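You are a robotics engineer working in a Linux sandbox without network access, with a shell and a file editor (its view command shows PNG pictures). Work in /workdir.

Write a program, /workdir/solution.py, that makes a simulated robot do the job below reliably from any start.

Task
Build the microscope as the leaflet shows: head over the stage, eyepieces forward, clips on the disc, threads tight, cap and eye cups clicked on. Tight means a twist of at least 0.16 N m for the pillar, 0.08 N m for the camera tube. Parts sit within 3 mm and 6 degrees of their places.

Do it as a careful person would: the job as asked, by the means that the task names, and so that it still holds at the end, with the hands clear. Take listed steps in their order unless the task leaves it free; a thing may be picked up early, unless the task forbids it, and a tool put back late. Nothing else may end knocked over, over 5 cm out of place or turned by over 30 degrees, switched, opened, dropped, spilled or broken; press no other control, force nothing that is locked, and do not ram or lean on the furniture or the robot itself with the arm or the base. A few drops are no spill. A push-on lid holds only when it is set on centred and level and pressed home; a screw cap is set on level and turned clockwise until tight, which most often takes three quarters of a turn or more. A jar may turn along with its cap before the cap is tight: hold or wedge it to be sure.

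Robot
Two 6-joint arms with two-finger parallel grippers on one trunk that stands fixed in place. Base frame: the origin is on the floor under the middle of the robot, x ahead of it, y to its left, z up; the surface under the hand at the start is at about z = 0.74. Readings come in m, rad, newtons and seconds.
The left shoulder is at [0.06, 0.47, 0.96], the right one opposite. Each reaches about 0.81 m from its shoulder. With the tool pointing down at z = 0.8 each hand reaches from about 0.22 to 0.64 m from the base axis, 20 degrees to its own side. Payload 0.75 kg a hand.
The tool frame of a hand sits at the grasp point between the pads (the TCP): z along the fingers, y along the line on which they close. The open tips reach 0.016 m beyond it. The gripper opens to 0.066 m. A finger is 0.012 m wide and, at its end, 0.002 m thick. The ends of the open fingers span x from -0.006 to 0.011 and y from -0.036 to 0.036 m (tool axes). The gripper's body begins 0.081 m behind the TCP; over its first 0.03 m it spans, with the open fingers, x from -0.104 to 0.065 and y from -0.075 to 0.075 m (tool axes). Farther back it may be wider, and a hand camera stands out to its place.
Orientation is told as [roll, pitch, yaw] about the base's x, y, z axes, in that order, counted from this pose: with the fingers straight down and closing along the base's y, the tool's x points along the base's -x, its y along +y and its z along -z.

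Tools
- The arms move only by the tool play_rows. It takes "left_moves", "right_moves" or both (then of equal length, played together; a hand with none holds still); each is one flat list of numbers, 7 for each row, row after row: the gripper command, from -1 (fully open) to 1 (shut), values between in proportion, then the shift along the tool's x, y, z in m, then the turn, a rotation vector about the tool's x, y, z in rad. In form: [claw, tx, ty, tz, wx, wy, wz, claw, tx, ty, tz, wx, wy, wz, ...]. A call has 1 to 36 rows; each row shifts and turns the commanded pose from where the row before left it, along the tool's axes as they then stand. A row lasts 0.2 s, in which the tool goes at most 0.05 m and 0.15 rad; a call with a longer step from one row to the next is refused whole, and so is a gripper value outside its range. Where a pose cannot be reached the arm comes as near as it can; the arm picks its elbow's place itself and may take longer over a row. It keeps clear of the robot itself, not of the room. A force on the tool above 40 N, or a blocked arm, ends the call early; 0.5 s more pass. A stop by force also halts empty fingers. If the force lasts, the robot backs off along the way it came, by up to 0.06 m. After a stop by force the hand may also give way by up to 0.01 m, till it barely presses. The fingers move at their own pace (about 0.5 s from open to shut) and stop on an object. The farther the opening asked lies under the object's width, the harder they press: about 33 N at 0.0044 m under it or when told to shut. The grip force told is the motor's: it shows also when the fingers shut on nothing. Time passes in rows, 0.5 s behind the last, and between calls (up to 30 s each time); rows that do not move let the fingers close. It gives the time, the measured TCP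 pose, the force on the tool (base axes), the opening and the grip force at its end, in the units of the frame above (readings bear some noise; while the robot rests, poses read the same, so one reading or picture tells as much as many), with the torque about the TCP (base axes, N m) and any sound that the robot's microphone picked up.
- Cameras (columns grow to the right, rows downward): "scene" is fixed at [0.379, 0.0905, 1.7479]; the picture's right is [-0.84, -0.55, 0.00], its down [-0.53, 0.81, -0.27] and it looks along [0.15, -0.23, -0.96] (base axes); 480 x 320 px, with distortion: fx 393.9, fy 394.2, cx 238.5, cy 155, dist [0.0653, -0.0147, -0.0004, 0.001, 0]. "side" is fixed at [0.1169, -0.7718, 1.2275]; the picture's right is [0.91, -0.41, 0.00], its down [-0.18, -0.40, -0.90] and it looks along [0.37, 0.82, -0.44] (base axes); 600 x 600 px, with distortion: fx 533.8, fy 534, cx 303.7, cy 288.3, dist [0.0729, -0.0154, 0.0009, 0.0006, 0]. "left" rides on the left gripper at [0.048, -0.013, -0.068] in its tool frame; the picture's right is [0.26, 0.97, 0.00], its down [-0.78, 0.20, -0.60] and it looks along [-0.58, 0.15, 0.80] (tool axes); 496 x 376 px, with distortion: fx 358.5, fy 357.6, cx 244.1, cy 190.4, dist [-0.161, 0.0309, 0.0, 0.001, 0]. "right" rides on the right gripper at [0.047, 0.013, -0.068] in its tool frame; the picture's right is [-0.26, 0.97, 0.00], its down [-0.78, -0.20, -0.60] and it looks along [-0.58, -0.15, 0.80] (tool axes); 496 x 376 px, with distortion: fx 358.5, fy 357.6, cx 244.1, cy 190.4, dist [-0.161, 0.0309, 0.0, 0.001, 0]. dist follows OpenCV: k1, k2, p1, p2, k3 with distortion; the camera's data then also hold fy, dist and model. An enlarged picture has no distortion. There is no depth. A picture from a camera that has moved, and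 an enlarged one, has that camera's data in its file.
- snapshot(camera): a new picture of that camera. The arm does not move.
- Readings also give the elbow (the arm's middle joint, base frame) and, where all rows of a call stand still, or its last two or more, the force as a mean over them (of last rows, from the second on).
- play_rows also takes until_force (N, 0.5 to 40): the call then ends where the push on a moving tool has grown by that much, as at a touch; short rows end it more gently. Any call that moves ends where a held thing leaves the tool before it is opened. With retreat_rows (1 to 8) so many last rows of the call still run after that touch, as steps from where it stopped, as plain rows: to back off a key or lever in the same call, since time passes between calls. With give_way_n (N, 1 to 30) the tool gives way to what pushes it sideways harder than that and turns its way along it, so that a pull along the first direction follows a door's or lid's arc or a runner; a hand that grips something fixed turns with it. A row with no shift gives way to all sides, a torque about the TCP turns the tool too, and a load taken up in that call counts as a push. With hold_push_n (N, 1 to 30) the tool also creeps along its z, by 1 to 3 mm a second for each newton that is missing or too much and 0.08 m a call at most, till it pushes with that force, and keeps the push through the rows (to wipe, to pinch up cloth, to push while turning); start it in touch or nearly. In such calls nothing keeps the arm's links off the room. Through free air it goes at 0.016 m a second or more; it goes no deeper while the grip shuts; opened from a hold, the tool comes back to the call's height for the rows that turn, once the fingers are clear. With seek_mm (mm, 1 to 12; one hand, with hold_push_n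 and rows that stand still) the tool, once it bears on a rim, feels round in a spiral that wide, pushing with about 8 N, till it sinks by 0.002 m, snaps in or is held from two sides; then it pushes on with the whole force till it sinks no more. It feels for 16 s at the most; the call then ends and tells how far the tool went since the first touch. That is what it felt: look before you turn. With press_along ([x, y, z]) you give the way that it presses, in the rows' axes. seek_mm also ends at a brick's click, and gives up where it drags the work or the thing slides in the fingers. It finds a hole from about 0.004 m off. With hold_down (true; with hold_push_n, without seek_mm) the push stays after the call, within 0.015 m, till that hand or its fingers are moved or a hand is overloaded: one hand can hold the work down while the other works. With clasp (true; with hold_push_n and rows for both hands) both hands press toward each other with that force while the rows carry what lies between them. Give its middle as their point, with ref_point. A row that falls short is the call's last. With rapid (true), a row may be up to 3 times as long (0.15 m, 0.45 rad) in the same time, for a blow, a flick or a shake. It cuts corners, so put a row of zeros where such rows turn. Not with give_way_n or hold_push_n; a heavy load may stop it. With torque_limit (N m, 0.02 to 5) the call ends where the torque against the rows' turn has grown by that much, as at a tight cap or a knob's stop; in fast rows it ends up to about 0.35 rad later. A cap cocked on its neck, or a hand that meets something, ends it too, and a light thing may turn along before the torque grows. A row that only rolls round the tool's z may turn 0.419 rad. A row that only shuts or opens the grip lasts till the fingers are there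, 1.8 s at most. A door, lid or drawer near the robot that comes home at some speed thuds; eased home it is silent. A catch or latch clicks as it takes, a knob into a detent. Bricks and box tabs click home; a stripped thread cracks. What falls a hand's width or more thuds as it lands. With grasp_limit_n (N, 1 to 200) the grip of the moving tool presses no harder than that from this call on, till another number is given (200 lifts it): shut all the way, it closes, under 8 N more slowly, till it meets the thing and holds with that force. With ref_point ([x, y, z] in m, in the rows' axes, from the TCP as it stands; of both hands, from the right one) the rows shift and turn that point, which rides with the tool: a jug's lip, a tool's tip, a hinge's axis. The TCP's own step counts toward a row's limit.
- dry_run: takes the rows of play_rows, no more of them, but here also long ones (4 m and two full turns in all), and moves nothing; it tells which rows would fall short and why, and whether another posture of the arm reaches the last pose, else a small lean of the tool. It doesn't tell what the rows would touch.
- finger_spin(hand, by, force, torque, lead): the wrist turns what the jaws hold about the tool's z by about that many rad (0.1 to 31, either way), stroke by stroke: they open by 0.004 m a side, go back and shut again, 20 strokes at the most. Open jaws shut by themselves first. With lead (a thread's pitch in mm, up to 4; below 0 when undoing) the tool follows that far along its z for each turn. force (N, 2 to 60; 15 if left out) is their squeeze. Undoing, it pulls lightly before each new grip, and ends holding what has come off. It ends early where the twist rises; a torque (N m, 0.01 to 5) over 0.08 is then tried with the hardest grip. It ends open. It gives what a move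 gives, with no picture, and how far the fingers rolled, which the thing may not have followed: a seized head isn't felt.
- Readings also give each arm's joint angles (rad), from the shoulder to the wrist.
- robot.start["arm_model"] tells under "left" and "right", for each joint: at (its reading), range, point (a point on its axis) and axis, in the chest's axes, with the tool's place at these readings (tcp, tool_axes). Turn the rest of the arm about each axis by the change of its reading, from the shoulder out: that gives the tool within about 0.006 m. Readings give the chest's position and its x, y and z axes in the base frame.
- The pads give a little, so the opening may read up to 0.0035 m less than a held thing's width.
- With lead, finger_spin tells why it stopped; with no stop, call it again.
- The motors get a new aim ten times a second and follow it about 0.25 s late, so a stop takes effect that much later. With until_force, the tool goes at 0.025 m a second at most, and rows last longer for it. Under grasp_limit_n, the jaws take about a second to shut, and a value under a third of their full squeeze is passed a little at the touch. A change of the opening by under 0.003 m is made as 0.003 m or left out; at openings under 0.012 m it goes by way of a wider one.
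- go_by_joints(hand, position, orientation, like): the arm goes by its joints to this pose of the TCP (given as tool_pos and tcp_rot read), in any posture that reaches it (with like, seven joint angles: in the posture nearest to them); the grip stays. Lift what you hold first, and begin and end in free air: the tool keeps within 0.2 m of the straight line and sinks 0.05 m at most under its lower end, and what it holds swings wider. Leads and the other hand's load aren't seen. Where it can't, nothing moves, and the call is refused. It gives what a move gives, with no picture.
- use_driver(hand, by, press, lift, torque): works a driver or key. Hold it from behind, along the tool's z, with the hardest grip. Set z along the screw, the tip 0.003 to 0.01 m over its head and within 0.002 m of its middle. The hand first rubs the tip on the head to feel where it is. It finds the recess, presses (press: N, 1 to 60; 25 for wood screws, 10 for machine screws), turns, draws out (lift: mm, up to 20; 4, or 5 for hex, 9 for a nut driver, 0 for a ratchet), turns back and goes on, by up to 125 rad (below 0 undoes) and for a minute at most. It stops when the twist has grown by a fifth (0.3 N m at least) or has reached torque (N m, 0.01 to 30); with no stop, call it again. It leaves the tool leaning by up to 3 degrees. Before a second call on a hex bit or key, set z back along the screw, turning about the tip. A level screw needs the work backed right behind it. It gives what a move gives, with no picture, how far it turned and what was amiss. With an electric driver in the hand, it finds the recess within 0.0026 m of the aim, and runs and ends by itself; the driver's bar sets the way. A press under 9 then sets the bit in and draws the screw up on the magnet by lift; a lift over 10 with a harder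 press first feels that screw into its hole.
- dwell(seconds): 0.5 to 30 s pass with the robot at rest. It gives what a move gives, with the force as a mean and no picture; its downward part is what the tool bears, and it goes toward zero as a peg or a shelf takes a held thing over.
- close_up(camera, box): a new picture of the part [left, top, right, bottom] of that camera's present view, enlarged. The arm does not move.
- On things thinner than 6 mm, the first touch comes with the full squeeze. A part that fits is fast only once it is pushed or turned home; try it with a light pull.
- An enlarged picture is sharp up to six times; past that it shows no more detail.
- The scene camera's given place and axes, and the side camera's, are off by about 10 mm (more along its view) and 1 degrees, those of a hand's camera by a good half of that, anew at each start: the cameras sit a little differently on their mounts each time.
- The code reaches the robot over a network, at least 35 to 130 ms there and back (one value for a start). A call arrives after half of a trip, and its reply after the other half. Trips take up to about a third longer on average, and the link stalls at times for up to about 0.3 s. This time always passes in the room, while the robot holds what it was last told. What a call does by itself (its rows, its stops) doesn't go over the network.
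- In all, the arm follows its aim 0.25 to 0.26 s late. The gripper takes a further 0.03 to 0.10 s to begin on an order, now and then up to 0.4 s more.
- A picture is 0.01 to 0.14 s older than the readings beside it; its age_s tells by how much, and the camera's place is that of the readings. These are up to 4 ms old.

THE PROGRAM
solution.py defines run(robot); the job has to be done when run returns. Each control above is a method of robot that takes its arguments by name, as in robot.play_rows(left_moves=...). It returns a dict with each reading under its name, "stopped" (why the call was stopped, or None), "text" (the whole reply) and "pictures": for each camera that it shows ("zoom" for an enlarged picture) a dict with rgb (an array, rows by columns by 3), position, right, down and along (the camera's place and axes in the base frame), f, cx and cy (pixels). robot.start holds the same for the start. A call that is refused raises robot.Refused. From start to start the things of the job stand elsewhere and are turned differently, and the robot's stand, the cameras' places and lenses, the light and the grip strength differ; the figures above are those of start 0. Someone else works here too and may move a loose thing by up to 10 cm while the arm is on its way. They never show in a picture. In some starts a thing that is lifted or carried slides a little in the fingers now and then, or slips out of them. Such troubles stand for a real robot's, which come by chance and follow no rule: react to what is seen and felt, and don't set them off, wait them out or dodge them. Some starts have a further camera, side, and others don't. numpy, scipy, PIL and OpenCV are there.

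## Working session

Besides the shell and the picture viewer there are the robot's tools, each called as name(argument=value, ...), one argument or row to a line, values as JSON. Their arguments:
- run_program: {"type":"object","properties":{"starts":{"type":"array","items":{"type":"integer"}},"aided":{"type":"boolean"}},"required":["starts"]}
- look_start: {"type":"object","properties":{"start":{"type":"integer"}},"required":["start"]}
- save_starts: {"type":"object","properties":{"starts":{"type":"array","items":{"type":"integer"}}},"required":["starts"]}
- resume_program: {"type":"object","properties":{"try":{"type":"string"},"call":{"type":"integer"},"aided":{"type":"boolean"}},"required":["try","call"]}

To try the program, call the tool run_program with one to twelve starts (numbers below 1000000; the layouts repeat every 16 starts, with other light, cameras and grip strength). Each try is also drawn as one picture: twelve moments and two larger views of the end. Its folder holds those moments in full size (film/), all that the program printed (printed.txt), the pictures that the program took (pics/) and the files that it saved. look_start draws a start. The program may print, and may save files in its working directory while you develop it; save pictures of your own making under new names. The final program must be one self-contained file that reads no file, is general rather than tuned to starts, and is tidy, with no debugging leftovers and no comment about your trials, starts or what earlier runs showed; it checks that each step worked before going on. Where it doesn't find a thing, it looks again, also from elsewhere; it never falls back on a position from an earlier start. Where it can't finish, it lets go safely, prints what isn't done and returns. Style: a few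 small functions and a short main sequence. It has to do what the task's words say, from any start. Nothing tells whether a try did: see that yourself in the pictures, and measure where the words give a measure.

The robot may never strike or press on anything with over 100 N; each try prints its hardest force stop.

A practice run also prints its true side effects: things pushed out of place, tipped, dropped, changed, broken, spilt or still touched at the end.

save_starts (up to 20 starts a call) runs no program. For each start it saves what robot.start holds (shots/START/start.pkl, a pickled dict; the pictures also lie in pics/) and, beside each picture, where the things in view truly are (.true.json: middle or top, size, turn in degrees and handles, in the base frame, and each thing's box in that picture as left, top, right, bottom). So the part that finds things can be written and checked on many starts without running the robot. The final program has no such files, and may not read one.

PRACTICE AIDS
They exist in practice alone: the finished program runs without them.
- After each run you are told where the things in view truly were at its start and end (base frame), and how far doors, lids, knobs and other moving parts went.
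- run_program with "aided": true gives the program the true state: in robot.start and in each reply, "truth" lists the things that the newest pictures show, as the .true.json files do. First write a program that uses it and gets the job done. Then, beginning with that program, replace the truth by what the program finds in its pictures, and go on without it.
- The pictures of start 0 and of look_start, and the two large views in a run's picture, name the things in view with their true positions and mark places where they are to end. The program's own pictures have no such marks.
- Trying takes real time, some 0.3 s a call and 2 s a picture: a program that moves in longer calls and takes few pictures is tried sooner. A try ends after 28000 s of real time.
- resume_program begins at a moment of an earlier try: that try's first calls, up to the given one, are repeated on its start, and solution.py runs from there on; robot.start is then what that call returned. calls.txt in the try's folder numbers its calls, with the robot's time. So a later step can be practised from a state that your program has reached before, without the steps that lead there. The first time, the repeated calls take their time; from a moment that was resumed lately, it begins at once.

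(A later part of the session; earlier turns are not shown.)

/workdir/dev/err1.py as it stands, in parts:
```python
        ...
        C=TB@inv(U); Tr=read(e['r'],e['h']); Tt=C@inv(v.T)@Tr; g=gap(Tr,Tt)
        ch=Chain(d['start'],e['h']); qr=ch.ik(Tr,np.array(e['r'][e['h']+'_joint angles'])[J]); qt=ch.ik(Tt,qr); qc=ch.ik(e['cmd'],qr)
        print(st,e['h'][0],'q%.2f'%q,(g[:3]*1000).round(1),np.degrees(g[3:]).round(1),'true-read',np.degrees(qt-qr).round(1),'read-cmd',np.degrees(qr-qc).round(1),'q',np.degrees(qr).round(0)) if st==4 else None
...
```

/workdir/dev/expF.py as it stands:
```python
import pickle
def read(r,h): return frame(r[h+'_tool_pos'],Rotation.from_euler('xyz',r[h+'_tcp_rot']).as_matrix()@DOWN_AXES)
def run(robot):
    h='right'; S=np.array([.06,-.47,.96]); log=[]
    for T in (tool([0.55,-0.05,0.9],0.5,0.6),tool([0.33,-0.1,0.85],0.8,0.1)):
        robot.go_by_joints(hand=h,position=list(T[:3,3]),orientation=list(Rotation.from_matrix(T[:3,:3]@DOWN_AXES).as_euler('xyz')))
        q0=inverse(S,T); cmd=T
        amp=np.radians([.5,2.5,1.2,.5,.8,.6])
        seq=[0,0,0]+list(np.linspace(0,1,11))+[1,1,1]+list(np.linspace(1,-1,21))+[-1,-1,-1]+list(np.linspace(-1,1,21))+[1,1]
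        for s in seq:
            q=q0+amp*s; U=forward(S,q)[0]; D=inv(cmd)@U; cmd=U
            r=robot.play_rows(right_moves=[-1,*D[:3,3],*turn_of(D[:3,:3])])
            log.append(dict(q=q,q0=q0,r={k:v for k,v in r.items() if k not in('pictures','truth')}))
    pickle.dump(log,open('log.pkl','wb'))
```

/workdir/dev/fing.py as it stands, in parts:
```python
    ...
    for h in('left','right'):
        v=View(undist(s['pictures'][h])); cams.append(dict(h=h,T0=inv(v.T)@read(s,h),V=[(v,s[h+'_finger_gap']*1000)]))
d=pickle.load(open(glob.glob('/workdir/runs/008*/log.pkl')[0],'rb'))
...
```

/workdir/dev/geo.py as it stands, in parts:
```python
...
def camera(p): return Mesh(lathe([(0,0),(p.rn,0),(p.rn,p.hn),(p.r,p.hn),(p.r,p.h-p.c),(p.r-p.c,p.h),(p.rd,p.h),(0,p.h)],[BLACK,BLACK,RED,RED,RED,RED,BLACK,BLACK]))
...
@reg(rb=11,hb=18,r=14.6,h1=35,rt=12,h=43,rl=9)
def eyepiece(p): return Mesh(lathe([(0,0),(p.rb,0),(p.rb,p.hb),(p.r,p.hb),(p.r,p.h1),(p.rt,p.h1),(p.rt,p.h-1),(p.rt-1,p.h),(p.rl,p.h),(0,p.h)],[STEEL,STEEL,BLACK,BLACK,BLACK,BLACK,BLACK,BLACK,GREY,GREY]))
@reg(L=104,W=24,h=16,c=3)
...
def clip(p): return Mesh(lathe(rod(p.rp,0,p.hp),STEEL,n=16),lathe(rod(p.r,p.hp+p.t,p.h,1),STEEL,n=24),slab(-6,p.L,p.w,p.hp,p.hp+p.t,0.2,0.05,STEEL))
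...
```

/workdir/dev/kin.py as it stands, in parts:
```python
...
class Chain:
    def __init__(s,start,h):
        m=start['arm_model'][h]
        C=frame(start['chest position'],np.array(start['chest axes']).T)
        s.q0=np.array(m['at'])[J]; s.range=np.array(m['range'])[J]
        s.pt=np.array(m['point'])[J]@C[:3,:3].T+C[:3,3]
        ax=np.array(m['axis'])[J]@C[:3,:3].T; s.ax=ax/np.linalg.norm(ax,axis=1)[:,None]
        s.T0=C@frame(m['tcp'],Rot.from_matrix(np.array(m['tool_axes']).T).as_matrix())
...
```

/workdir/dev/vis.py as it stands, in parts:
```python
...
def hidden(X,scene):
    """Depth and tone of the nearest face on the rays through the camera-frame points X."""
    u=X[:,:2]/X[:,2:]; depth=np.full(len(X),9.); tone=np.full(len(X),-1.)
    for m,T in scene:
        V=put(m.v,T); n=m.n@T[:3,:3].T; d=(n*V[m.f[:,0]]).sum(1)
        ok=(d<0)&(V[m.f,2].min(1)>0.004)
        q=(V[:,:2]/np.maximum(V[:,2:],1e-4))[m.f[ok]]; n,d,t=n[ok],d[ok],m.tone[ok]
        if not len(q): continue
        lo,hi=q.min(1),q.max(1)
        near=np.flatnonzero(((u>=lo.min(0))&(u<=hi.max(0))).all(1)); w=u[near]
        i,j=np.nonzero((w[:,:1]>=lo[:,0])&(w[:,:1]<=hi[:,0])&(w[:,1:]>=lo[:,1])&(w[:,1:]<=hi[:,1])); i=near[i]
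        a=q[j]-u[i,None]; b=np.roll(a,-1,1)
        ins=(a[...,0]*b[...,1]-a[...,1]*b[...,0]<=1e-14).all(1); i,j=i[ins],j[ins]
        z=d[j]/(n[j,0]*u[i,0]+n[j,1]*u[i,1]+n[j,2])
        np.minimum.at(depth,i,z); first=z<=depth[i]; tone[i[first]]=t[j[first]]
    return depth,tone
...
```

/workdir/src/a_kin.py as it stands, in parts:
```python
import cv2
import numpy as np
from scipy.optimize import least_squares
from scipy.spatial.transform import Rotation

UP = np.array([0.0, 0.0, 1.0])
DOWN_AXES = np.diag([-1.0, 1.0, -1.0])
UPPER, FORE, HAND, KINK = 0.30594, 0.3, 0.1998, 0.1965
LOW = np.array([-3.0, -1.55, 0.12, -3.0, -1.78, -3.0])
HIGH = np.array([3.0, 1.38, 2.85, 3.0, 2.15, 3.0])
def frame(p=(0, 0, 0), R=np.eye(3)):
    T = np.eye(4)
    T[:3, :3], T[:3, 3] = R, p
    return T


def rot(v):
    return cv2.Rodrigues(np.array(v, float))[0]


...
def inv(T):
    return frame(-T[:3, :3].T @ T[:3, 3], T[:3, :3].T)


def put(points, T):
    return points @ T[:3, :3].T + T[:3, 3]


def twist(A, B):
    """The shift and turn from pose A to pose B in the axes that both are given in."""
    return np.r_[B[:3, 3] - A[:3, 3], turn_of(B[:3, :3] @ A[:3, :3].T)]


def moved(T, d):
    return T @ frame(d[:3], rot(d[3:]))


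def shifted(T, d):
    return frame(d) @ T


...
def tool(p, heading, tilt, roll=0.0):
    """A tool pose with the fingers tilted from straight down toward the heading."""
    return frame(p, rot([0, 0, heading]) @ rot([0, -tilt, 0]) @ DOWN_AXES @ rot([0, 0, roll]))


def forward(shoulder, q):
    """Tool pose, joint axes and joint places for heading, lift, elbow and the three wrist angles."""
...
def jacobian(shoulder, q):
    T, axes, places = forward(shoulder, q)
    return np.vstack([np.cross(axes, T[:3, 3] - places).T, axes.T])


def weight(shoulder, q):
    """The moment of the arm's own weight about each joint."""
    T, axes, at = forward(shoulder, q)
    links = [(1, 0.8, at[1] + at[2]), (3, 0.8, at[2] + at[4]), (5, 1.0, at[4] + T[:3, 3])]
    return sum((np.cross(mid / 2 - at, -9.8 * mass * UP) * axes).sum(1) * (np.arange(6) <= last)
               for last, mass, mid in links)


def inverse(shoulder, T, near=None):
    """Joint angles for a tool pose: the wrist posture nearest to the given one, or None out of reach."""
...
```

```bash
cd /workdir
cat > src/b_shapes.py <<'E'


# ---------------------------------------------------------------- shapes (sizes in mm)

BLACK, GREY, RED, STEEL, WHITE = 0.05, 0.15, 0.35, 0.6, 0.9


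class Mesh:
    """Quads and their edges, joined from solids that are given as stacks of rings."""

    def __init__(self, *solids):
        v, f, e, side, tone = [], [], [], [], []
        for rings, shade in solids:
            K, N, _ = rings.shape
            k, n = np.meshgrid(np.arange(K), np.arange(N), indexing="ij")
            first = sum(map(len, v))
            ids = lambda *steps: first + np.stack([(k + a) % K * N + (n + b) % N for a, b in steps], -1).reshape(K * N, -1)
            v.append(rings.reshape(-1, 3) / 1000)
            f.append(ids((0, 0), (0, 1), (1, 1), (1, 0)))
            e += [ids((0, 0), (0, 1)), ids((0, 0), (1, 0))]
            side += [ids((0, 0), (-1, 0)), ids((0, 0), (0, -1))]
            tone.append(np.repeat(np.broadcast_to(shade, K), N))
        self.v, self.f, e, side, self.tone = map(np.concatenate, (v, f, e, side, tone))
        quad = self.v[self.f]
        n = np.cross(quad[:, 2] - quad[:, 0], quad[:, 3] - quad[:, 1])
        self.n = n / (np.linalg.norm(n, axis=1, keepdims=True) + 1e-18)
        real = np.linalg.norm(self.v[e[:, 0]] - self.v[e[:, 1]], axis=1) > 1e-5
        self.e, self.side = e[real], side[real]
        a, b = self.side.T
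        self.crease = ((self.n[a] * self.n[b]).sum(1) < 0.85) | (self.tone[a] != self.tone[b])
        self.middle = (self.v.min(0) + self.v.max(0)) / 2

    def cloud(self, spacing):
        """Points spread over the surface."""
        points = []
        for a, b, c, d in self.v[self.f]:
            u, w = (np.linspace(0, 1, 2 + int(np.linalg.norm(side, axis=1).max() / spacing))
                    for side in ([b - a, c - d], [d - a, c - b]))
            near, far = a + np.outer(u, b - a), d + np.outer(u, c - d)
            points.append((near + w[:, None, None] * (far - near)).reshape(-1, 3))
        points = np.concatenate(points)
        return points[np.unique(np.rint(points / spacing), axis=0, return_index=True)[1]]

    @cached_property
    def tree(self):
        return cKDTree(self.cloud(0.003))

    @cached_property
    def coarse(self):
        return self.cloud(0.012)


def at(x=0, y=0, z=0, turn=(0, 0, 0)):
    return frame((x, y, z), rot(np.radians(turn)))


def lathe(profile, tone, place=np.eye(4), n=48):
    r, z = np.array(profile, float).T
    a = np.arange(n) * 2 * np.pi / n
    return put(np.stack([np.outer(r, np.cos(a)), np.outer(r, np.sin(a)), np.outer(z, np.ones(n))], -1), place), tone


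def rod(r, z0, z1):
    return [(0, z0), (r, z0), (r, z1), (0, z1)]


def loft(sections, tone, place=np.eye(4)):
    ends = [[np.mean(s, 0)] * len(s) for s in (sections[0], sections[-1])]
    return put(np.array([ends[0], *sections, ends[1]], float), place), tone


def plate(x0, x1, y, z, corner):
    a = np.radians(np.arange(4)[:, None] * 90 + np.linspace(0, 90, 6)).ravel()
    hubs = [[x1 - corner, y - corner], [x0 + corner, y - corner], [x0 + corner, corner - y], [x1 - corner, corner - y]]
    return np.c_[np.repeat(hubs, 6, 0) + corner * np.c_[np.cos(a), np.sin(a)], np.full(24, z)]


def slab(x0, x1, y, z0, z1, corner, tone):
    return loft([plate(x0, x1, y, z, corner) for z in (z0, z1)], tone)


def fingers(gap):
    """Both fingers in the tool frame, for an opening in m."""
    g = gap * 500
    section = lambda x0, x1, i, o0, o1, z, s: [(x1, s * (g + i), z), (x1, s * (g + o1), z), (x0, s * (g + o0), z), (x0, s * (g + i), z)][::s]
    return Mesh(*[loft([section(-23, 15, 5.3, 18.5, 23.5, -34, s), section(-5, 5, 0, 1.6, 1.6, 16, s)], BLACK) for s in (1, -1)])


def ocular(side):
    """The mouth of one of the head's two slanted tubes."""
    return at(-42.6, 30 * side, 111, (0, -30, 0))


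SHAPES = {
    "base": Mesh(slab(-105, 105, 75, 0, 20, 16, WHITE),
                 lathe([(28.4, 20), (32.5, 20), (32.5, 23), (29.4, 23), (28.4, 22)], BLACK, at(-28), 64),
                 *[lathe([(3.2, 20), (8, 20), (8, 30), (4.7, 30), (3.2, 28.5)], STEEL, at(-28, y), 24) for y in (53.5, -53.5)],
                 lathe(rod(18.5, 20, 24), WHITE, at(72)),
                 lathe([(0, 24), (4.8, 24), (4.8, 38), (3.8, 39), (0, 39)], STEEL, at(72), 24)),
    "disc": Mesh(lathe(rod(28, 0, 8), WHITE, n=64)),
    "clip": Mesh(lathe(rod(2.5, 0, 8), STEEL, n=16), lathe(rod(6.4, 9, 21.5), STEEL, n=24), slab(-6, 38, 4.6, 8, 9, 0.2, STEEL)),
    "pillar": Mesh(lathe([(0, 0), (14, 0), (14, 83), (11, 83), (11, 167.4), (8.8, 170.3), (6, 170.3), (6, 177), (5, 178), (0, 178)], STEEL)),
    "collar": Mesh(lathe([(11.3, 0), (19, 0), (19, 14), (11.3, 14)], BLACK)),
    "arm": Mesh(slab(-20.8, 20.8, 20.8, 0, 52, 7, WHITE), lathe(rod(12, 52, 52.1), GREY),
                slab(-53, -20, 17, 0, 45.5, 2, WHITE), slab(-71, -53, 14.3, 0, 17.5, 1, WHITE),
                lathe([(25.4, 0), (32, 0), (32, 18), (27.4, 18), (25.4, 16)], WHITE, at(-100), 64),
                *[lathe(rod(15.3, 21, 36), BLACK, at(-36.4, 0, 25.7, (90 * s, 0, 0))) for s in (1, -1)]),
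    "cap": Mesh(lathe([(0, 0), (13, 0), (13, 12.8), (10, 16), (0, 16)], BLACK)),
    "head": Mesh(lathe(rod(25, 0, 46), BLACK), slab(-31, 33.6, 28.3, 46, 85, 9, WHITE),
                 lathe(rod(15, 85, 88), BLACK, at(9)), lathe(rod(9.5, 88, 97), STEEL, at(9)),
                 *[lathe([(11.9, -22), (15, -22), (15, 0), (12.9, 0), (11.9, -1)], BLACK, ocular(s)) for s in (1, -1)],
                 *[lathe([(0, -55), (17.6, -55), (17.6, -28), (15.3, -22), (0, -22)], [WHITE] * 3 + [BLACK] * 2, ocular(s)) for s in (1, -1)]),
    "tube": Mesh(lathe([(11.7, 0), (15, 0), (15, 43.5), (11.7, 43.5)], STEEL)),
    "camera": Mesh(lathe([(0, 0), (11, 0), (11, 18), (20, 18), (20, 48), (18, 50), (9, 50), (0, 50)], [BLACK] * 2 + [RED] * 4 + [BLACK] * 2)),
    "eyepiece": Mesh(lathe([(0, 0), (11.5, 0), (11.5, 18.6), (15, 18.6), (15, 34.6), (12, 34.6), (12, 42), (11, 43), (9, 43), (0, 43)],
                           [STEEL] * 2 + [BLACK] * 6 + [GREY] * 2)),
    "cup": Mesh(lathe([(13.4, 0), (16, 0), (16, 8), (18, 9), (18, 16.7), (15.4, 16.7), (13.4, 14.5)], BLACK)),
    "rest": Mesh(slab(-24, 24, 104.5, 0, 16, 3.5, GREY)),
    "cradle": Mesh(lathe([(12, 0), (24, 0), (24, 19.5), (12, 19.5)], GREY)),
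    "foot": Mesh(lathe(rod(34, 0, 7), GREY, n=64)),
}
E
cat > src/c_vision.py <<'E'


# ---------------------------------------------------------------- fitting shapes to pictures

class View:
    """An undistorted picture and the pose of its camera."""

    def __init__(self, picture):
        axes = np.array([picture["right"], picture["down"], picture["along"]]).T
        self.T = frame(picture["position"], Rotation.from_matrix(axes).as_matrix())
        self.f, self.centre, self.rgb = picture["f"], np.array([picture["cx"], picture["cy"]]), picture["rgb"]
        self.size = np.array(self.rgb.shape[1::-1])

    @cached_property
    def image(self):
        return cv2.GaussianBlur(np.sqrt(self.rgb.astype(np.float32) + 6) * 16, (0, 0), 0.7)

    @cached_property
    def slopes(self):
        grey = cv2.GaussianBlur(self.image, (0, 0), 1.0).mean(2)
        g = np.stack([cv2.Sobel(grey, -1, 1, 0), cv2.Sobel(grey, -1, 0, 1)], -1) / 8
        return g / (np.linalg.norm(g, axis=2, keepdims=True) + 2)

    def pixels(self, X):
        return self.centre + self.f * X[..., :2] / np.maximum(X[..., 2:], 1e-4)


def first_hit(X, scene):
    """Depth and tone of the nearest face on the rays through the camera-frame points X."""
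    u = X[:, :2] / X[:, 2:]
    depth, tone = np.full(len(X), 9.0), np.full(len(X), -1.0)
    for mesh, T in scene:
        V, n = put(mesh.v, T), mesh.n @ T[:3, :3].T
        d = (n * V[mesh.f[:, 0]]).sum(1)
        facing = (d < 0) & (V[mesh.f, 2].min(1) > 0.004)
        if not facing.any():
            continue
        quad = (V[:, :2] / np.maximum(V[:, 2:], 1e-4))[mesh.f[facing]]
        low, high = quad.min(1), quad.max(1)
        near = np.flatnonzero(((u >= low.min(0)) & (u <= high.max(0))).all(1))
        x, y = u[near, :1], u[near, 1:]
        i, j = np.nonzero((x >= low[:, 0]) & (x <= high[:, 0]) & (y >= low[:, 1]) & (y <= high[:, 1]))
        a = quad[j] - u[near[i], None]
        b = np.roll(a, -1, 1)
        inside = (a[..., 0] * b[..., 1] - a[..., 1] * b[..., 0] <= 1e-14).all(1)
        i, j = near[i[inside]], np.flatnonzero(facing)[j[inside]]
        z = d[j] / ((n[j, :2] * u[i]).sum(1) + n[j, 2])
        np.minimum.at(depth, i, z)
        tone[i[z <= depth[i]]] = mesh.tone[j[z <= depth[i]]]
    return depth, tone


def normals(view, P, D, T):
    uv = view.pixels(put(P, T))
    d = view.pixels(put(P + 1e-4 * D, T)) - uv
    return uv, d[:, ::-1] * [-1, 1] / (np.linalg.norm(d, axis=1, keepdims=True) + 1e-12)


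def outline(view, mesh, T, others, count=400):
    """Visible edge points of a mesh: their places and directions in it, and the sign of the step in brightness."""
    V = put(mesh.v, T)
    a, b = (((mesh.n @ T[:3, :3].T) * V[mesh.f[:, 0]]).sum(1) < 0)[mesh.side].T
    uv = view.pixels(V[mesh.e])
    k = np.flatnonzero(((a != b) | (a & b & mesh.crease)) & (V[mesh.e, 2].min(1) > 0.01)
                       & ((uv.max(1) > 0) & (uv.min(1) < view.size)).all(1))
    if not len(k):
        return np.zeros((0, 3)), np.zeros((0, 3)), np.zeros(0)
    run = np.cumsum(np.linalg.norm(uv[k, 1] - uv[k, 0], axis=1))
    s = np.arange(0.5, run[-1], np.clip(run[-1] / count / 2, 2.5, 8))
    i = np.searchsorted(run, s)
    start, end = mesh.v[mesh.e[k[i]]].transpose(1, 0, 2)
    P = end + (start - end) * ((run[i] - s) / np.diff(np.r_[0, run])[i])[:, None]
    D = (end - start) / np.linalg.norm(end - start, axis=1, keepdims=True)
    uv, n = normals(view, P, D, T)
    seen = ((uv > 3) & (uv < view.size - 4)).all(1)
    P, D, n, crease = P[seen], D[seen], n[seen], mesh.crease[k[i]][seen]
    X = put(P, T)
    step = 0.6 * np.c_[n, np.zeros(len(n))] * X[:, 2:] / view.f
    z, tone = (a.reshape(2, -1) for a in first_hit(np.r_[X - step, X + step], [(mesh, T), *others]))
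    z = z - X[:, 2]
    keep = (z.max(0) > -0.0006) & (z.min(0) > -0.004) & (
        (tone[0] != tone[1]) | (abs(z[0] - z[1]) > 0.002) | crease & (abs(z).max(0) < 0.002))
    tone = np.where(tone < 0, 0.5, tone)
    sign = np.sign(tone[1] - tone[0]) * (abs(tone[1] - tone[0]) > 0.3) * (tone.min(0) < 0.2)
    return P[keep], D[keep], sign[keep]


def nearest_edges(view, uv, n, sign, reach):
    """The offset along each normal to the best picture edge nearby, and that edge's weight."""
    s = np.arange(-np.ceil(reach) - 1, np.ceil(reach) + 1.01, 0.5)
    lines = [uv[:, None] + s[:, None] * n[:, None] + side * n[:, None, ::-1] * [-1, 1] for side in (-1.5, 0, 1.5)]
    values = sum(cv2.remap(view.image, m.astype(np.float32), None, cv2.INTER_LINEAR, borderMode=cv2.BORDER_REPLICATE) for m in lines) / 3
    s, g = s[1:-1], values[:, 2:] - values[:, :-2]
    e = np.linalg.norm(g, axis=2) / 1.73 * (g.sum(2) * sign[:, None] >= 0)
    mid = e[:, 1:-1]
    score = ((mid >= e[:, :-2]) & (mid > e[:, 2:])) * np.sqrt(mid) * np.exp(-0.5 * (s[1:-1] / (0.6 * reach)) ** 2)
    i, j = np.arange(len(e)), score.argmax(1) + 1
    a, b, c = e[i, j - 1], e[i, j], e[i, j + 1]
    offset = np.clip(s[j] + 0.25 * (a - c) / np.minimum(a - 2 * b + c, -1e-6), -reach - 1, reach + 1)
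    return offset, (score.max(1) > 0) * b * b / (b * b + 16)


def fit(view, mesh, T, prior, spread, others=(), reaches=(8, 6, 4, 3, 2, 2, 1.5, 1.5)):
    """Refines a camera-frame pose on the picture's edges; also gives the share of the outline that is found."""
    stiffness = 1 / np.array(spread) ** 2
    for count, reach in enumerate(reaches):
        if count % 2 == 0:
            P, D, sign = outline(view, mesh, T, others)
        if len(P) < 12:
            return T, 0.0
        uv, n = normals(view, P, D, T)
        offset, strength = nearest_edges(view, uv, n, sign, reach)
        X = put(P, T)
        g = (np.c_[n, -(n * X[:, :2]).sum(1) / X[:, 2]] * view.f / X[:, 2:]) @ T[:3, :3]
        A, d = np.c_[g, np.cross(P, g)], np.zeros(6)
        pull = stiffness * twist(np.eye(4), inv(T) @ prior)
        for _ in range(5):
            w = 0.3 * strength / (1 + ((offset - A @ d) / (0.3 * reach)) ** 2) ** 2
            d = np.linalg.solve(A.T @ (A * w[:, None]) + np.diag(stiffness), A.T @ (w * offset) + pull)
        T = moved(T, d)
    return T, float(np.mean(strength * np.exp(-(offset - A @ d) ** 2 / 2)))


def slide(view, mesh, T, span, others=()):
    """Slides the outline over the picture by up to span pixels; gives the best overlay's pose and score."""
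    P, D, sign = outline(view, mesh, T, others, 150)
    if len(P) < 12:
        return T, 0.0
    uv, n = normals(view, P, D, T)
    slopes, total = np.pad(view.slopes, ((span, span), (span, span), (0, 0))), 0
    for (u, v), normal, s in zip(np.rint(uv).astype(int), n.astype(np.float32), sign):
        c = slopes[v:v + 2 * span + 1, u:u + 2 * span + 1] @ normal
        c = np.maximum(c * float(s), 0) * 1.26 if s else abs(c)
        total = total + c * c * c
    step = np.array(np.unravel_index(total.argmax(), total.shape))[::-1] - span
    a, b = (np.r_[(uv.mean(0) + d - view.centre) / view.f, 1] for d in (0, step))
    return frame(R=rot(np.cross(a, b) / np.linalg.norm(a) / np.linalg.norm(b))) @ T, total.max() / len(uv)
E
cat > src/d_arm.py <<'E'


# ---------------------------------------------------------------- one arm

STIFFNESS = np.array([200.0, 200.0, 500.0, 90.0, 140.0, 30.0])
LEARNING = np.array([0.35, 0.8, 0.6, 0.2, 0.25, 0.2])
OPEN = 0.066


class Trouble(Exception):
    """A step did not come out as it should."""


class Arm:
    """Moves the true tool: it allows for the errors of the readings and for the friction in the joints."""

    def __init__(self, robot, name):
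        self.robot, self.name, start = robot, name, robot.start
        self.shoulder = np.add(start["chest position"], start["arm_model"][name]["point"][1])
        self.mirror = np.array([-1, 1, 1, -1, 1, -1]) if name == "left" else np.ones(6)
        self.errors = np.zeros(19)
        self.way = np.ones(6)
        self.lag = np.zeros((2, 6))
        self.claw, self.squeeze, self.held, self.hold = -1.0, None, None, None
        self.note(start)
        self.aim = self.reading
        self.picture_box = [0, 0, *start["pictures"][name]["rgb"].shape[1::-1]]
        self.mount = inv(self.reading) @ View(start["pictures"][name]).T

    def note(self, reply):
        get = lambda key: np.array(reply[f"{self.name}_{key}"])
        self.reading = frame(get("tool_pos"), Rotation.from_euler("xyz", get("tcp_rot")).as_matrix() @ DOWN_AXES)
        rough = get("joint angles")[[0, 1, 3, 4, 5, 6]] * self.mirror + [0, KINK, -KINK, 0, 0, 0]
        fine = inverse(self.shoulder, self.reading, rough)
        self.q = rough if fine is None or abs(fine - rough).max() > 0.006 else (fine + rough) / 2
        self.gap, self.force, self.torque = float(get("finger_gap")), get("ft_force"), get("torque")
        self.reply = reply

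    def bias(self, q, errors):
        return errors[:6] + errors[[6, 7, 8, 9, 9, 6]] * [0, 1, 1, 1, 1, 0] * weight(self.shoulder, q)

    def pose(self, q=None, errors=None):
        """Where the tool truly is at these joint readings."""
        q, errors = self.q if q is None else q, self.errors if errors is None else errors
        return moved(forward(self.shoulder + errors[10:13], q + self.bias(q, errors))[0], errors[13:])

    def joints(self, T, near=None):
        """The joint readings that put the tool at T, or None where it cannot be."""
        true = inverse(self.shoulder + self.errors[10:13], T @ inv(moved(np.eye(4), self.errors[13:])), near)
        if true is None:
            return None
        q = true - self.bias(true - self.errors[:6], self.errors)
        return q if (q > LOW).all() and (q < HIGH).all() else None

    def trail(self, q, way):
        """How far each joint rests from its command after moving this way."""
        _, lift, elbow = np.abs(weight(self.shoulder, q))[:3]
        middle = np.array([0, 0.16 * lift, 0.07 * elbow, 0, 0, 0])
        half = np.array([0.07, 0.125 * lift, 0.055 * elbow, 0.03, 0.08, 0.03])
        return np.radians(middle - way * half) + np.where(way > 0, *self.lag)

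    def send(self, commands, **options):
        """Plays rows through these commanded joint angles; tells whether they all ran."""
        rows, aim = [], self.aim
        for q in commands:
            step = twist(np.eye(4), inv(aim) @ forward(self.shoulder, q)[0])
            pieces = 1 + int(max(np.linalg.norm(step[:3]) / 0.048, np.linalg.norm(step[3:]) / 0.145))
            start = aim
            for k in range(1, pieces + 1):
                goal = moved(start, step * k / pieces)
                rows.append([self.claw, *twist(np.eye(4), inv(aim) @ goal)])
                aim = goal
        return self.play(rows, **options)

    def play(self, rows, **options):
        for k in range(0, len(rows), 36):
            self.note(self.robot.play_rows(**{self.name + "_moves": np.ravel(rows[k:k + 36]).tolist()}, **options))
            if self.reply["stopped"]:
                self.aim = self.reading
                return False
            for row in rows[k:k + 36]:
                self.aim = moved(self.aim, row[1:])
        return True

    def follow(self, path, push=np.zeros(6), learn=True, **options):
        """Goes through these joint readings, taking up the joints' slack wherever one turns back."""
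        commands, last = [], self.q
        give = np.linalg.solve(np.diag(STIFFNESS), jacobian(self.shoulder, path[-1]).T @ push)
        for q in path:
            way = np.where(abs(q - last) > 0.0012, np.sign(q - last), self.way)
            if way[1] != self.way[1]:
                commands.append(last - self.trail(last, way) + give)
            self.way, last = way, q
            commands.append(q - self.trail(q, way) + give)
        done = self.send(commands, **options)
        if done and learn:
            self.lag[(self.way < 0).astype(int), np.arange(6)] += LEARNING * np.clip(self.q - last, -0.01, 0.01)
        return done

    def sweep(self, *stops):
        """Goes from stop to stop in joint space."""
        path, last = [], self.q
        for q in stops:
            length = np.linalg.norm(self.pose(q)[:3, 3] - self.pose(last)[:3, 3])
            count = 1 + int(max(abs(q - last).max() / 0.09, length / 0.035))
            path += list(np.linspace(last, q, count + 1)[1:])
            last = q
        if not self.follow(path):
            raise Trouble(f"the {self.name} arm was stopped on its way")

    def line(self, goal, pace=0.012, **options):
        """Goes straight to a tool pose, by at most pace per row."""
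        start, path = self.pose(), [self.q]
        step = twist(np.eye(4), inv(start) @ goal)
        count = 1 + int(max(np.linalg.norm(step[:3]), 0.2 * np.linalg.norm(step[3:])) / pace)
        for k in range(1, count + 1):
            path.append(self.joints(moved(start, step * k / count), path[-1]))
            if path[-1] is None:
                raise Trouble(f"a place is out of the {self.name} arm's reach")
        return self.follow(path[1:], **options)

    def nudge(self, goal, point=np.zeros(3), **options):
        """One small step to a tool pose; the point (tool frame) gets there even if the sticky shoulder stays put."""
        q = self.joints(goal, self.q)
        if q is None:
            raise Trouble(f"a place is out of the {self.name} arm's reach")
        back = (self.q[1] - q[1]) * self.way[1]
        if 0 < back < 0.007:
            J = jacobian(self.shoulder, q + self.errors[:6])
            J = np.r_[J[:3] + np.cross(J[3:].T, goal[:3, :3] @ point).T, 0.04 * J[3:]]
            rest = np.linalg.lstsq(np.delete(J, 1, 1), J[:, 1], rcond=None)[0]
            q = q + np.insert(-rest, 1, 1) * (self.q[1] - q[1])
        return self.follow([q], **options)

    def miss(self, goal, point=np.zeros(3)):
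        return put(point, goal) - put(point, self.pose())

    def settle(self, goal, point=np.zeros(3), within=0.0006, axis=UP):
        """Corrects the tool's place till the point is within reach of its goal, less strictly along the axis."""
        for _ in range(8):
            miss = self.miss(goal, point)
            if np.linalg.norm(miss - 0.6 * axis * (miss @ axis)) < within and np.linalg.norm(twist(self.pose(), goal)[3:]) < 0.015:
                return
            self.nudge(goal, point)

    def jump(self, q):
        """Goes by the joints through free air, which also makes the commanded pose known."""
        T = forward(self.shoulder, q)[0]
        like = np.insert((q - [0, KINK, -KINK, 0, 0, 0]) * self.mirror, 2, 0)
        angles = Rotation.from_matrix(T[:3, :3] @ DOWN_AXES).as_euler("xyz")
        self.note(self.robot.go_by_joints(hand=self.name, position=T[:3, 3].tolist(), orientation=angles.tolist(), like=like.tolist()))
        self.aim = T

    def open(self, gap=OPEN):
        self.claw = float(np.clip(1 - gap / 0.033, -1, 1))
        self.play([[self.claw, 0, 0, 0, 0, 0, 0]] * 2)

    def shut(self, force):
        self.claw = 1.0
        self.play([[1, 0, 0, 0, 0, 0, 0]] * 6, grasp_limit_n=force)

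    def look(self):
        """A picture from the hand, with the camera's true pose."""
        reply = self.robot.close_up(camera=self.name, box=self.picture_box)
        view = View(reply["pictures"]["zoom"])
        view.T = self.pose() @ self.mount
        return view
E
python - <<'E'
s=open('/workdir/src/a_kin.py').read()
s=s.replace('''import cv2
import numpy as np
from scipy.optimize import least_squares
from scipy.spatial.transform import Rotation
''','''"""Builds the microscope: finds the parts, calibrates both arms on the base, then fits part after part by sight and feel."""
from functools import cached_property

import cv2
import numpy as np
from scipy.optimize import least_squares
from scipy.spatial import cKDTree
from scipy.spatial.transform import Rotation

# ---------------------------------------------------------------- poses and arm geometry
''')
open('/workdir/src/a_kin.py','w').write(s)
E
python - <<'E'
import pickle
d=pickle.load(open('/workdir/runs/006_start4/log.pkl','rb'))
print(d['log'][0]['pic'].keys(), d['start'].keys())
E
```

```text
dict_keys(['position', 'right', 'down', 'along', 'f', 'cx', 'cy', 'age_s', 'rgb']) dict_keys(['stopped', 'text', 'clock', 'left_tool_pos', 'left_tcp_rot', 'left_ft_force', 'left_torque', 'left_finger_gap', 'left_gripper_force', 'left_joint angles', 'left_elbow', 'right_tool_pos', 'right_tcp_rot', 'right_ft_force', 'right_torque', 'right_finger_gap', 'right_gripper_force', 'right_joint angles', 'right_elbow', 'chest position', 'chest axes', 'truth', 'pictures', 'arm_model'])
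```

```bash
cd /workdir; cat > src/e_room.py <<'E'


# ---------------------------------------------------------------- things, free space and ways through it

TABLE = 0.74


class Thing:
    """A part or holder and its pose; it rides on the thing that it has been fitted to."""

    def __init__(self, kind, T):
        self.kind, self.T, self.mesh, self.parent = kind, T, SHAPES[kind], None
        self.riders = []

    def move_to(self, T):
        for rider in self.riders:
            rider.move_to(T @ inv(self.T) @ rider.T)
        self.T = T

    def join(self, parent):
        self.parent = parent
        parent.riders.append(self)


def box_points(x0, x1, y0, y1, z0, z1, spacing=0.014):
    return Mesh(loft([[(x1, y0, z), (x1, y1, z), (x0, y1, z), (x0, y0, z)] for z in (z0, z1)], BLACK)).cloud(spacing)


FINGER = np.r_[Mesh(loft([[(x1, y0, z), (x1, y1, z), (x0, y1, z), (x0, y0, z)] for x0, x1, y0, y1, z in
                          ((-23, 15, 5, 23, -34), (-5, 5, 0, 2, 16))], BLACK)).cloud(0.005), box_points(-25, 18, 5, 32, -78, -34, 0.012)]
PALM = np.r_[box_points(-30, 30, -75, 75, -108, -76), box_points(40, 67, -26, 26, -95, -64), box_points(-115, -35, -30, 30, -150, -92)]


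def hand_points(arm, q, gap):
    """Points on the hand and forearm, each with a radius; the fingertips come first."""
    T, (_, _, at_joint) = arm.pose(q), forward(arm.shoulder, q + arm.errors[:6])
    finger = FINGER[np.argsort(-FINGER[:, 2])] + [0, gap / 2, 0]
    near = put(np.r_[np.stack([finger, finger * [1, -1, 1]], 1).reshape(-1, 3), PALM], T)
    links = np.r_[np.linspace(put(-0.125 * UP, T), at_joint[4], 4), np.linspace(at_joint[4], at_joint[2], 9)]
    return np.r_[near, links], np.r_[np.zeros(len(near)), np.full(len(links), 0.045)]


TIPS = 2 * int((FINGER[:, 2] > -0.004).sum())


class Room:
    """The things on the table and the two arms."""

    def __init__(self, robot):
        self.robot, self.things = robot, []
        self.arms = [Arm(robot, name) for name in ("right", "left")]

    def all(self, kind):
        return [thing for thing in self.things if thing.kind == kind]

    def one(self, kind):
        return self.all(kind)[0]

    def other(self, arm):
        return self.arms[arm is self.arms[0]]

    def space(self, points, radii, things, spared=()):
        """The least distance of these balls from the furniture and the things; fingertips may come near the spared ones."""
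        x, y, z = points.T
        furniture = np.minimum.reduce([z - TABLE + 0.006 * (np.arange(len(z)) < TIPS) * bool(spared),
                                       np.maximum(x - 0.19, z - 0.84),
                                       np.maximum((0.765 - x) * 0.88 + (z - TABLE) * 0.47, z - 1.03),
                                       np.maximum.reduce([0.18 - y, 0.42 - x, z - TABLE - 0.025])])
        least = min(0.06, (furniture - radii).min())
        for thing in things:
            first = TIPS if thing in spared else 0
            local, tree = put(points[first:], inv(thing.T)), thing.mesh.tree
            near = np.linalg.norm(np.maximum(0, np.maximum(tree.mins - local, local - tree.maxes)), axis=1) - radii[first:] < least
            if near.any():
                least = min(least, (tree.query(local[near])[0] - radii[first:][near]).min())
        return least

    def clearance(self, arm, q, gap=None, skip=(), spared=(), load=None):
        """The free space round the arm at these joint readings, and round the load (points in the tool frame)."""
        points, radii = hand_points(arm, q, arm.gap if gap is None else gap)
        if load is not None:
            points, radii = np.r_[points, put(load, arm.pose(q))], np.r_[radii, np.zeros(len(load))]
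        least = self.space(points, radii, [t for t in self.things if t not in skip and t is not arm.held], spared)
        other = self.other(arm)
        if np.linalg.norm(other.reading[:3, 3] - points[0]) < 0.5:
            theirs, their_radii = hand_points(other, other.q, other.gap)
            distance, k = cKDTree(theirs).query(points)
            least = min(least, (distance - radii - their_radii[k]).min() - 0.01)
        return least

    def travel(self, arm, goal, margin=0.03):
        """Takes the arm and its load to these joint readings, over whatever stands between."""
        load = None if arm.held is None else put(arm.held.mesh.coarse, arm.hold)
        free = lambda q: self.clearance(arm, q, load=load)
        start, ends = arm.q, (free(arm.q), free(goal))

        def clear(stops):
            path = np.concatenate([np.linspace(a, b, 2 + int(abs(b - a).max() / 0.05))[1:] for a, b in zip([start] + stops, stops)])
            tips = np.array([arm.pose(q)[:3, 3] for q in [start, *path]])
            run = np.cumsum(np.linalg.norm(np.diff(tips, axis=0), axis=1))
            needed = np.minimum(margin, np.minimum(ends[0] + 0.2 * run, ends[1] + 0.2 * (run[-1] - run)) - 0.002)
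            return all(free(q) >= need for q, need in zip(path, needed))

        def raised(q, lift, fold):
            return np.clip(q + [0, -lift - fold, 1.6 * fold, 0, -0.6 * fold, 0], LOW, HIGH)

        routes = [[goal]] + [[raised(start, lift, a), raised(goal, lift, b), goal] for lift in (0.08, 0.16, 0.26, 0.4, 0.6)
                             for a, b in ((0, 0), (0.2, 0), (0, 0.2), (0.3, 0.3))]
        for stops in routes:
            if (len(stops) > 1 or start[4] * goal[4] > 0) and clear(stops):
                if start[4] * goal[4] < 0:
                    arm.sweep(stops.pop(0))
                    arm.jump(stops.pop(0))
                return arm.sweep(*stops)
        raise Trouble(f"no free way for the {arm.name} arm")

    def home(self, arm):
        side = np.sign(arm.shoulder[1])
        return inverse(arm.shoulder, tool([0.24, 0.7 * side, 1.06], 0.8 * side, 0.1))

    def park(self, arm):
        if abs(arm.q - self.home(arm)).max() > 0.1:
            self.travel(arm, self.home(arm))

    def scene(self, view, arm=None, but=None):
        """Everything that may hide something else from this camera, in its frame."""
        world = inv(view.T)
        meshes = [(t.mesh, world @ t.T) for t in self.things if t is not but and (arm is None or t is not arm.held)]
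        if arm is not None:
            meshes.append((fingers(arm.gap), inv(arm.mount)))
            if arm.held not in (None, but):
                meshes.append((arm.held.mesh, inv(arm.mount) @ arm.hold))
        return meshes


def strain(q):
    """How awkward a posture is: nearly stretched, with the wrist nearly straight or wound up."""
    if q is None or q[2] < 0.28 or abs(q[4]) < 0.2:
        return np.inf
    return (0.45 / q[2]) ** 2 + (0.3 / q[4]) ** 2 + 0.1 * q[3] ** 2 + 0.04 * q[5] ** 2 + 0.2 * (q[4] < 0)
E
cat > src/f_calib.py <<'E'


# ---------------------------------------------------------------- calibration of an arm on the microscope's base

ERROR_SPREAD = np.r_[[0.05] * 6, 0.003, 0.003, 0.008, 0.008, [0.02] * 3, [0.005] * 3, [0.015] * 3]
ERROR_USUAL = np.r_[np.zeros(8), 0.012, 0.012, np.zeros(9)]
BASE_MARKS = np.array([(x, y, 0.02) for x in (-0.1, 0, 0.1) for y in (-0.07, 0.07)])


def viewpoints(room, arm, count):
    """Postures, as unlike as can be, from which the hand's camera sees the base."""
    base, rng, found = room.one("base"), np.random.default_rng(0), []
    outward = np.arctan2(*(base.T[:3, 3] - arm.shoulder)[1::-1])
    for _ in range(2000):
        camera = tool(put(0.02 * UP, base.T), outward + rng.uniform(-1.2, 1.2), rng.uniform(0.3, 1.05), rng.uniform(-1.3, 1.3) + np.pi / 2)
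        q = arm.joints(camera @ frame(-rng.uniform(0.2, 0.34) * UP) @ inv(arm.mount))
        if strain(q) < 2.5 and q[4] > 0 and room.clearance(arm, q) > 0.055:
            found.append(q)
        if len(found) == 120:
            break
    chosen = [min(found, key=strain)]
    while len(chosen) < count:
        chosen.append(max(found, key=lambda q: min(np.linalg.norm((q - c) * [2, 2, 1.5, 1, 1, 0.7]) for c in chosen)))
    order = chosen[:1]
    while len(order) < count:
        order.append(min((q for q in chosen if not any(q is o for o in order)), key=lambda q: abs(q - order[-1]).sum()))
    return order


def solve_errors(arm, base, sightings):
    """Fits the arm's errors to the base's poses as its camera saw them; gives each sighting's misfit in pixels."""
    def misfits(errors):
        pairs = [(put(BASE_MARKS, inv(arm.pose(q, errors) @ arm.mount) @ base.T), put(BASE_MARKS, T)) for q, T in sightings]
        return np.array([310 * (a[:, :2] / a[:, 2:] - b[:, :2] / b[:, 2:]).ravel() for a, b in pairs])

    def residuals(x):
        errors = x * ERROR_SPREAD
        return np.r_[np.arcsinh(misfits(errors) / 1.5).ravel() * 1.5, (errors - ERROR_USUAL) / ERROR_SPREAD]

    arm.errors = least_squares(residuals, arm.errors / ERROR_SPREAD + 1e-3, max_nfev=25).x * ERROR_SPREAD
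    return np.sqrt((misfits(arm.errors) ** 2).mean(1))


def find_fingers(arm, views):
    """The camera's pose on the tool, from the fingers' outline: they alone stay dark in every picture."""
    view = copy.copy(views[0])
    view.__dict__.pop("slopes", None)
    view.image = np.sort([v.image for v in views], axis=0)[-2]
    mesh, usual, tries = fingers(arm.gap), inv(arm.mount), []
    for depth in np.arange(-0.012, 0.0121, 0.004):
        start = shifted(usual, depth * UP)
        slid = slide(view, mesh, start, 60)[0]
        start = shifted(start, put(0.01 * UP, slid) - put(0.01 * UP, start))
        tries.append(fit(view, mesh, start, usual, [0.005] * 3 + [0.012] * 3, reaches=(8, 8, 6, 6, 4, 4, 3, 3, 2, 2)))
    T, quality = max(tries, key=lambda found: found[1])
    if quality < 0.5:
        raise Trouble(f"the {arm.name} fingers were not recognised")
    return inv(T)


def calibrate(room, arm):
    """Finds the errors of the arm's readings and the true place of its camera."""
    base, views, sightings = room.one("base"), [], []
    arm.errors = ERROR_USUAL.copy()
    for q in viewpoints(room, arm, 9):
        room.travel(arm, q, 0.05)
        view = arm.look()
        views.append(view)
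        others = room.scene(view, arm, base)
        T = slide(view, base.mesh, inv(view.T) @ base.T, 70 if len(sightings) < 4 else 30, others)[0]
        for _ in range(2):
            others = [(m, T @ inv(base.T) @ view.T @ U) for m, U in room.scene(view, None, base)] + others[-1:]
            T, quality = fit(view, base.mesh, T, T, [0.02] * 3 + [0.1] * 3, others, (10, 8, 6, 5, 4, 3, 2, 2, 1.5, 1.5))
        if quality > 0.4:
            sightings.append((arm.q, T))
            misfit = solve_errors(arm, base, sightings)
    if len(sightings) < 6 or np.sort(misfit)[5] > 2:
        raise Trouble(f"the {arm.name} camera did not recognise the base")
    mount = find_fingers(arm, views)
    arm.errors[13:] = twist(np.eye(4), moved(np.eye(4), arm.errors[13:]) @ arm.mount @ inv(mount))
    arm.mount = mount
E
sed -i 's/^from functools import cached_property/import copy\nfrom functools import cached_property/' src/a_kin.py
cat > dev/hook.py <<'E'


# ---- dev hooks
import pickle,time,base64,zlib
np.set_printoptions(precision=2,suppress=True,linewidth=200)
NAME={'microscope base':'base','stage disc':'disc','stage clip':'clip','stop collar':'collar','focus arm':'arm','microscope head':'head','eyepiece':'eyepiece','microscope camera':'camera','pillar':'pillar','pillar cap':'cap','eye cup':'cup','camera tube':'tube','eyepiece rest':'rest'}
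def true_pose(t):
    k=NAME[t['name']]; yaw=np.radians(t['yaw']+(0 if k=='clip' else 90)); R=rot([0,0,yaw])
    off={'clip':-0.0155,'arm':0.0556,'head':0.013}.get(k,0)
    p=np.array(t['centre'])+R@[off,0,0]; p[2]=t['foot_top_z'][0]
    return k,frame(p,R)
def true_things(truth):
    B=[true_pose(t) for t in truth if t['name'] in NAME]
    for k,T in list(B):
        if k in('camera','pillar'): U=T.copy(); U[2,3]=0.74; B.append(({'camera':'cradle','pillar':'foot'}[k],U))
    return [Thing(k,T) for k,T in B]
class DEV: calls=0; n=0; fits=[]; log=None; clock=0; truth=None
def log(*a):
    if DEV.log is None: DEV.log=open('log.txt','w')
    print('[%d %.0fs]'%(DEV.calls,DEV.clock),*a,file=DEV.log,flush=True)
def mm(d): return np.round(np.array(d)*1000,1)
def tw(d): return np.round(np.array(d)*[1e3,1e3,1e3,57.3,57.3,57.3],1)
class Spy:
    Refused=None
    def __init__(s,r): s.r=r; s.start=r.start; s.Refused=r.Refused
    def __getattr__(s,k):
        f=getattr(s.r,k)
        def g(**kw):
            r=f(**kw); DEV.calls+=1; DEV.clock=r.get('clock',DEV.clock)
            if r.get('truth'): DEV.truth=r['truth']
            if r['stopped']: log('STOPPED',k,r['stopped'])
            for l in r['text'].split('\n'):
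                if not l.startswith(('clock','left','right','chest')) and k in('play_rows','dwell','finger_spin'): log('TEXT',l[:200])
            return r
        return g
def draw(view,scene,others=(),k=1,gam=0.6):
    im=cv2.resize((255*(view.rgb[:,:,::-1]/255.)**gam).astype(np.uint8),None,fx=k,fy=k,interpolation=cv2.INTER_CUBIC)
    for i,(m,T) in enumerate(scene):
        P=outline(view,m,T,[*scene,*others],500)[0]
        for u,v in (view.pixels(put(P,T))+0.5)*k-0.5:
            u,v=int(round(u)),int(round(v)); im[v:v+k,u:u+k]=[(0,0,255),(0,255,0),(255,0,255),(255,255,0)][i%4]
    return im
def kind_of(m): return next((k for k,v in SHAPES.items() if v is m),'fingers')
_fit=fit
def fit(view,mesh,T,prior,spread,others=(),reaches=(8,6,4,3,2,2,1.5,1.5)):
    U,q=_fit(view,mesh,T,prior,spread,others,reaches)
    if not hasattr(view,'id') or view.owner!=id(view): view.id=DEV.n; DEV.n+=1; view.owner=id(view); view.fits={}; view.call=DEV.calls; DEV.fits.append(view)
    k=kind_of(mesh); view.fits[k]=(mesh,U,q,others,prior,spread)
    return U,q
def dump():
    out=[]
    for v in DEV.fits:
        im=draw(v,[f[:2] for f in v.fits.values()],list(v.fits.values())[0][3])
        cv2.putText(im,'%d c%d '%(v.id,v.call)+' '.join('%s %.2f'%(k,f[2]) for k,f in v.fits.items()),(3,12),0,0.45,(0,255,255),1)
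        cv2.imwrite('v%03d.jpg'%v.id,im,[1,92])
        out.append(dict(id=v.id,call=v.call,rgb=cv2.imencode('.png',v.rgb)[1],T=v.T,f=v.f,c=v.centre,fits={k:(f[1],f[2],[(kind_of(m),T,m.v if kind_of(m)=='fingers' else None) for m,T in f[3]],f[4],f[5]) for k,f in v.fits.items()}))
    pickle.dump(out,open('views.pkl','wb'))
def checkpoint(room,name):
    idx=lambda t:None if t is None else room.things.index(t)
    st=dict(calls=DEV.calls,things=[(t.kind,t.T,idx(t.parent),{k:v for k,v in t.__dict__.items() if k not in('kind','T','mesh','parent','riders')}) for t in room.things],
        arms=[({k:v for k,v in a.__dict__.items() if k not in('robot','held','reply')},idx(a.held)) for a in room.arms])
    pickle.dump(st,open('cp_%s.pkl'%name,'wb')); log('CHECKPOINT',name,'call',DEV.calls)
def restore(robot,blob):
    st=pickle.loads(zlib.decompress(base64.b64decode(blob))); room=Room.__new__(Room); room.robot=robot; DEV.calls=st['calls']
    room.things=[Thing(k,T) for k,T,p,d in st['things']]
    for t,(k,T,p,d) in zip(room.things,st['things']):
        t.__dict__.update(d)
        if p is not None: t.join(room.things[p])
    room.arms=[]
    for d,h in st['arms']:
        a=Arm.__new__(Arm); a.__dict__.update(d); a.robot=robot; a.held=None if h is None else room.things[h]; room.arms.append(a)
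    return room
def truth(room):
    "fresh truth from the scene and side cameras"
    out={}
    for c in('scene','side'):
        if c in CAMS:
            for t in room.robot.snapshot(camera=c).get('truth',[]):
                if t['name'] in NAME: out[(NAME[t['name']],tuple(t['centre']))]=t
    return list(out.values())
CAMS=('scene','side')
def run(robot):
    robot=Spy(robot)
    try: main(robot)
    finally: dump()
E
cat > dev/mk.sh <<'E'
#!/bin/bash
# mk.sh main.py [checkpoint.pkl]
cd /workdir; cat src/*.py dev/hook.py > solution.py
if [ -n "$2" ]; then python - "$2" >> solution.py <<'P'
import sys,base64,zlib,pickle
b=open(sys.argv[1],'rb').read(); print('BLOB=%r'%base64.b64encode(zlib.compress(b))); print('call',pickle.loads(b)['calls'],file=sys.stderr)
P
else echo 'BLOB=None' >> solution.py; fi
cat dev/$1 >> solution.py; python -m py_compile solution.py
E
chmod +x dev/mk.sh
cat > dev/m1.py <<'E'
_solve=solve_errors
def solve_errors(arm,base,s):
    m=_solve(arm,base,s); log(arm.name,'misfit',m); return m
_ff=find_fingers
def find_fingers(arm,views):
    log('errors',np.degrees(arm.errors[:10]),mm(arm.errors[10:13]),tw(arm.errors[13:])); m=_ff(arm,views)
    log('mount change',tw(twist(np.eye(4),m@inv(arm.mount))),'net',tw(twist(np.eye(4),moved(np.eye(4),arm.errors[13:])@arm.mount@inv(m)))); return m
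def main(robot):
    room=Room(robot)
    for a in room.arms: a.jump(room.home(a))
    room.things=true_things(robot.snapshot(camera='scene')['truth']); log([t.kind for t in room.things])
    for a in room.arms[::-1]:
        t=time.process_time(); calibrate(room,a); log('cpu',time.process_time()-t)
        if a.name=='left': room.park(a)
    checkpoint(room,'cal')
    a=room.arms[0]
    for T in(tool([.5,-.06,.85],.6,.6),tool([.55,-.05,.86],.5,.8),tool([.3,-.05,.85],.9,.1),tool([.45,-.1,.95],.3,.5)):
        room.travel(a,a.joints(T)); log('arrive',tw(twist(a.pose(),T)))
        for i in range(6): a.nudge(T); log('  nudge',tw(twist(a.pose(),T)),a.way,np.degrees(a.lag).ravel())
        for i in range(8): T=shifted(T,-.002*UP); a.nudge(T); log('  down',tw(twist(a.pose(),T)),a.force)
        T=shifted(T,.03*UP); a.line(T); log('  up',tw(twist(a.pose(),T)))
E
dev/mk.sh m1.py
```

```text
(no output)
```

run_program(
  starts=[4],
  aided=true,
)

```text
start 4: the program ran to its end; ended at 161 s after 104 calls; force stops 0; side effects: none; picture: runs/011_start4/film.png
truly, at the start (base frame, m): microscope base middle [0.507, -0.052, 0.759], turned -94.0 degrees; stage disc middle [0.266, 0.066, 0.744], turned -88.0 degrees; stage clip middle [0.339, 0.054, 0.759], turned 174.0 degrees; stage clip middle [0.335, 0.008, 0.759], turned 174.0 degrees; stop collar middle [0.266, -0.06, 0.747], turned -91.0 degrees; focus arm middle [0.532, -0.208, 0.766], turned -76.0 degrees; microscope head middle [0.523, 0.112, 0.8], turned -93.0 degrees; eyepiece middle [0.345, -0.051, 0.765], turned -96.0 degrees; eyepiece middle [0.339, -0.111, 0.765], turned -96.0 degrees; microscope camera middle [0.656, -0.223, 0.767], turned -93.0 degrees; pillar middle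 [0.661, 0.095, 0.837], turned -53.0 degrees; pillar cap middle [0.359, -0.184, 0.748], turned -83.0 degrees; eye cup middle [0.239, -0.165, 0.748], turned -67.0 degrees; eye cup middle [0.253, -0.246, 0.748], turned -98.0 degrees; camera tube middle [0.367, -0.259, 0.762], turned -97.0 degrees; eyepiece rest middle [0.347, -0.031, 0.748], turned -96.0 degrees
truly, at the end (base frame, m): microscope base middle [0.507, -0.052, 0.759], turned -94.0 degrees; stage disc middle [0.266, 0.066, 0.744], turned -88.0 degrees; stage clip middle [0.339, 0.054, 0.759], turned 174.0 degrees; stage clip middle [0.335, 0.008, 0.759], turned 174.0 degrees; stop collar middle [0.266, -0.06, 0.747], turned -91.0 degrees; focus arm middle [0.532, -0.208, 0.766], turned -76.0 degrees; microscope head middle [0.523, 0.112, 0.8], turned -93.0 degrees; eyepiece middle [0.345, -0.051, 0.765], turned -96.0 degrees; eyepiece middle [0.339, -0.111, 0.765], turned -96.0 degrees; microscope camera middle [0.656, -0.223, 0.767], turned -93.0 degrees; pillar middle [0.661, 0.095, 0.837], turned -53.0 degrees; pillar cap middle [0.359, -0.184, 0.748], turned -83.0 degrees; eye cup middle [0.239, -0.165, 0.748], turned -67.0 degrees; eye cup middle [0.253, -0.246, 0.748], turned -98.0 degrees; camera tube middle [0.367, -0.259, 0.762], turned -97.0 degrees; eyepiece rest middle [0.347, -0.031, 0.748], turned -96.0 degrees
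```

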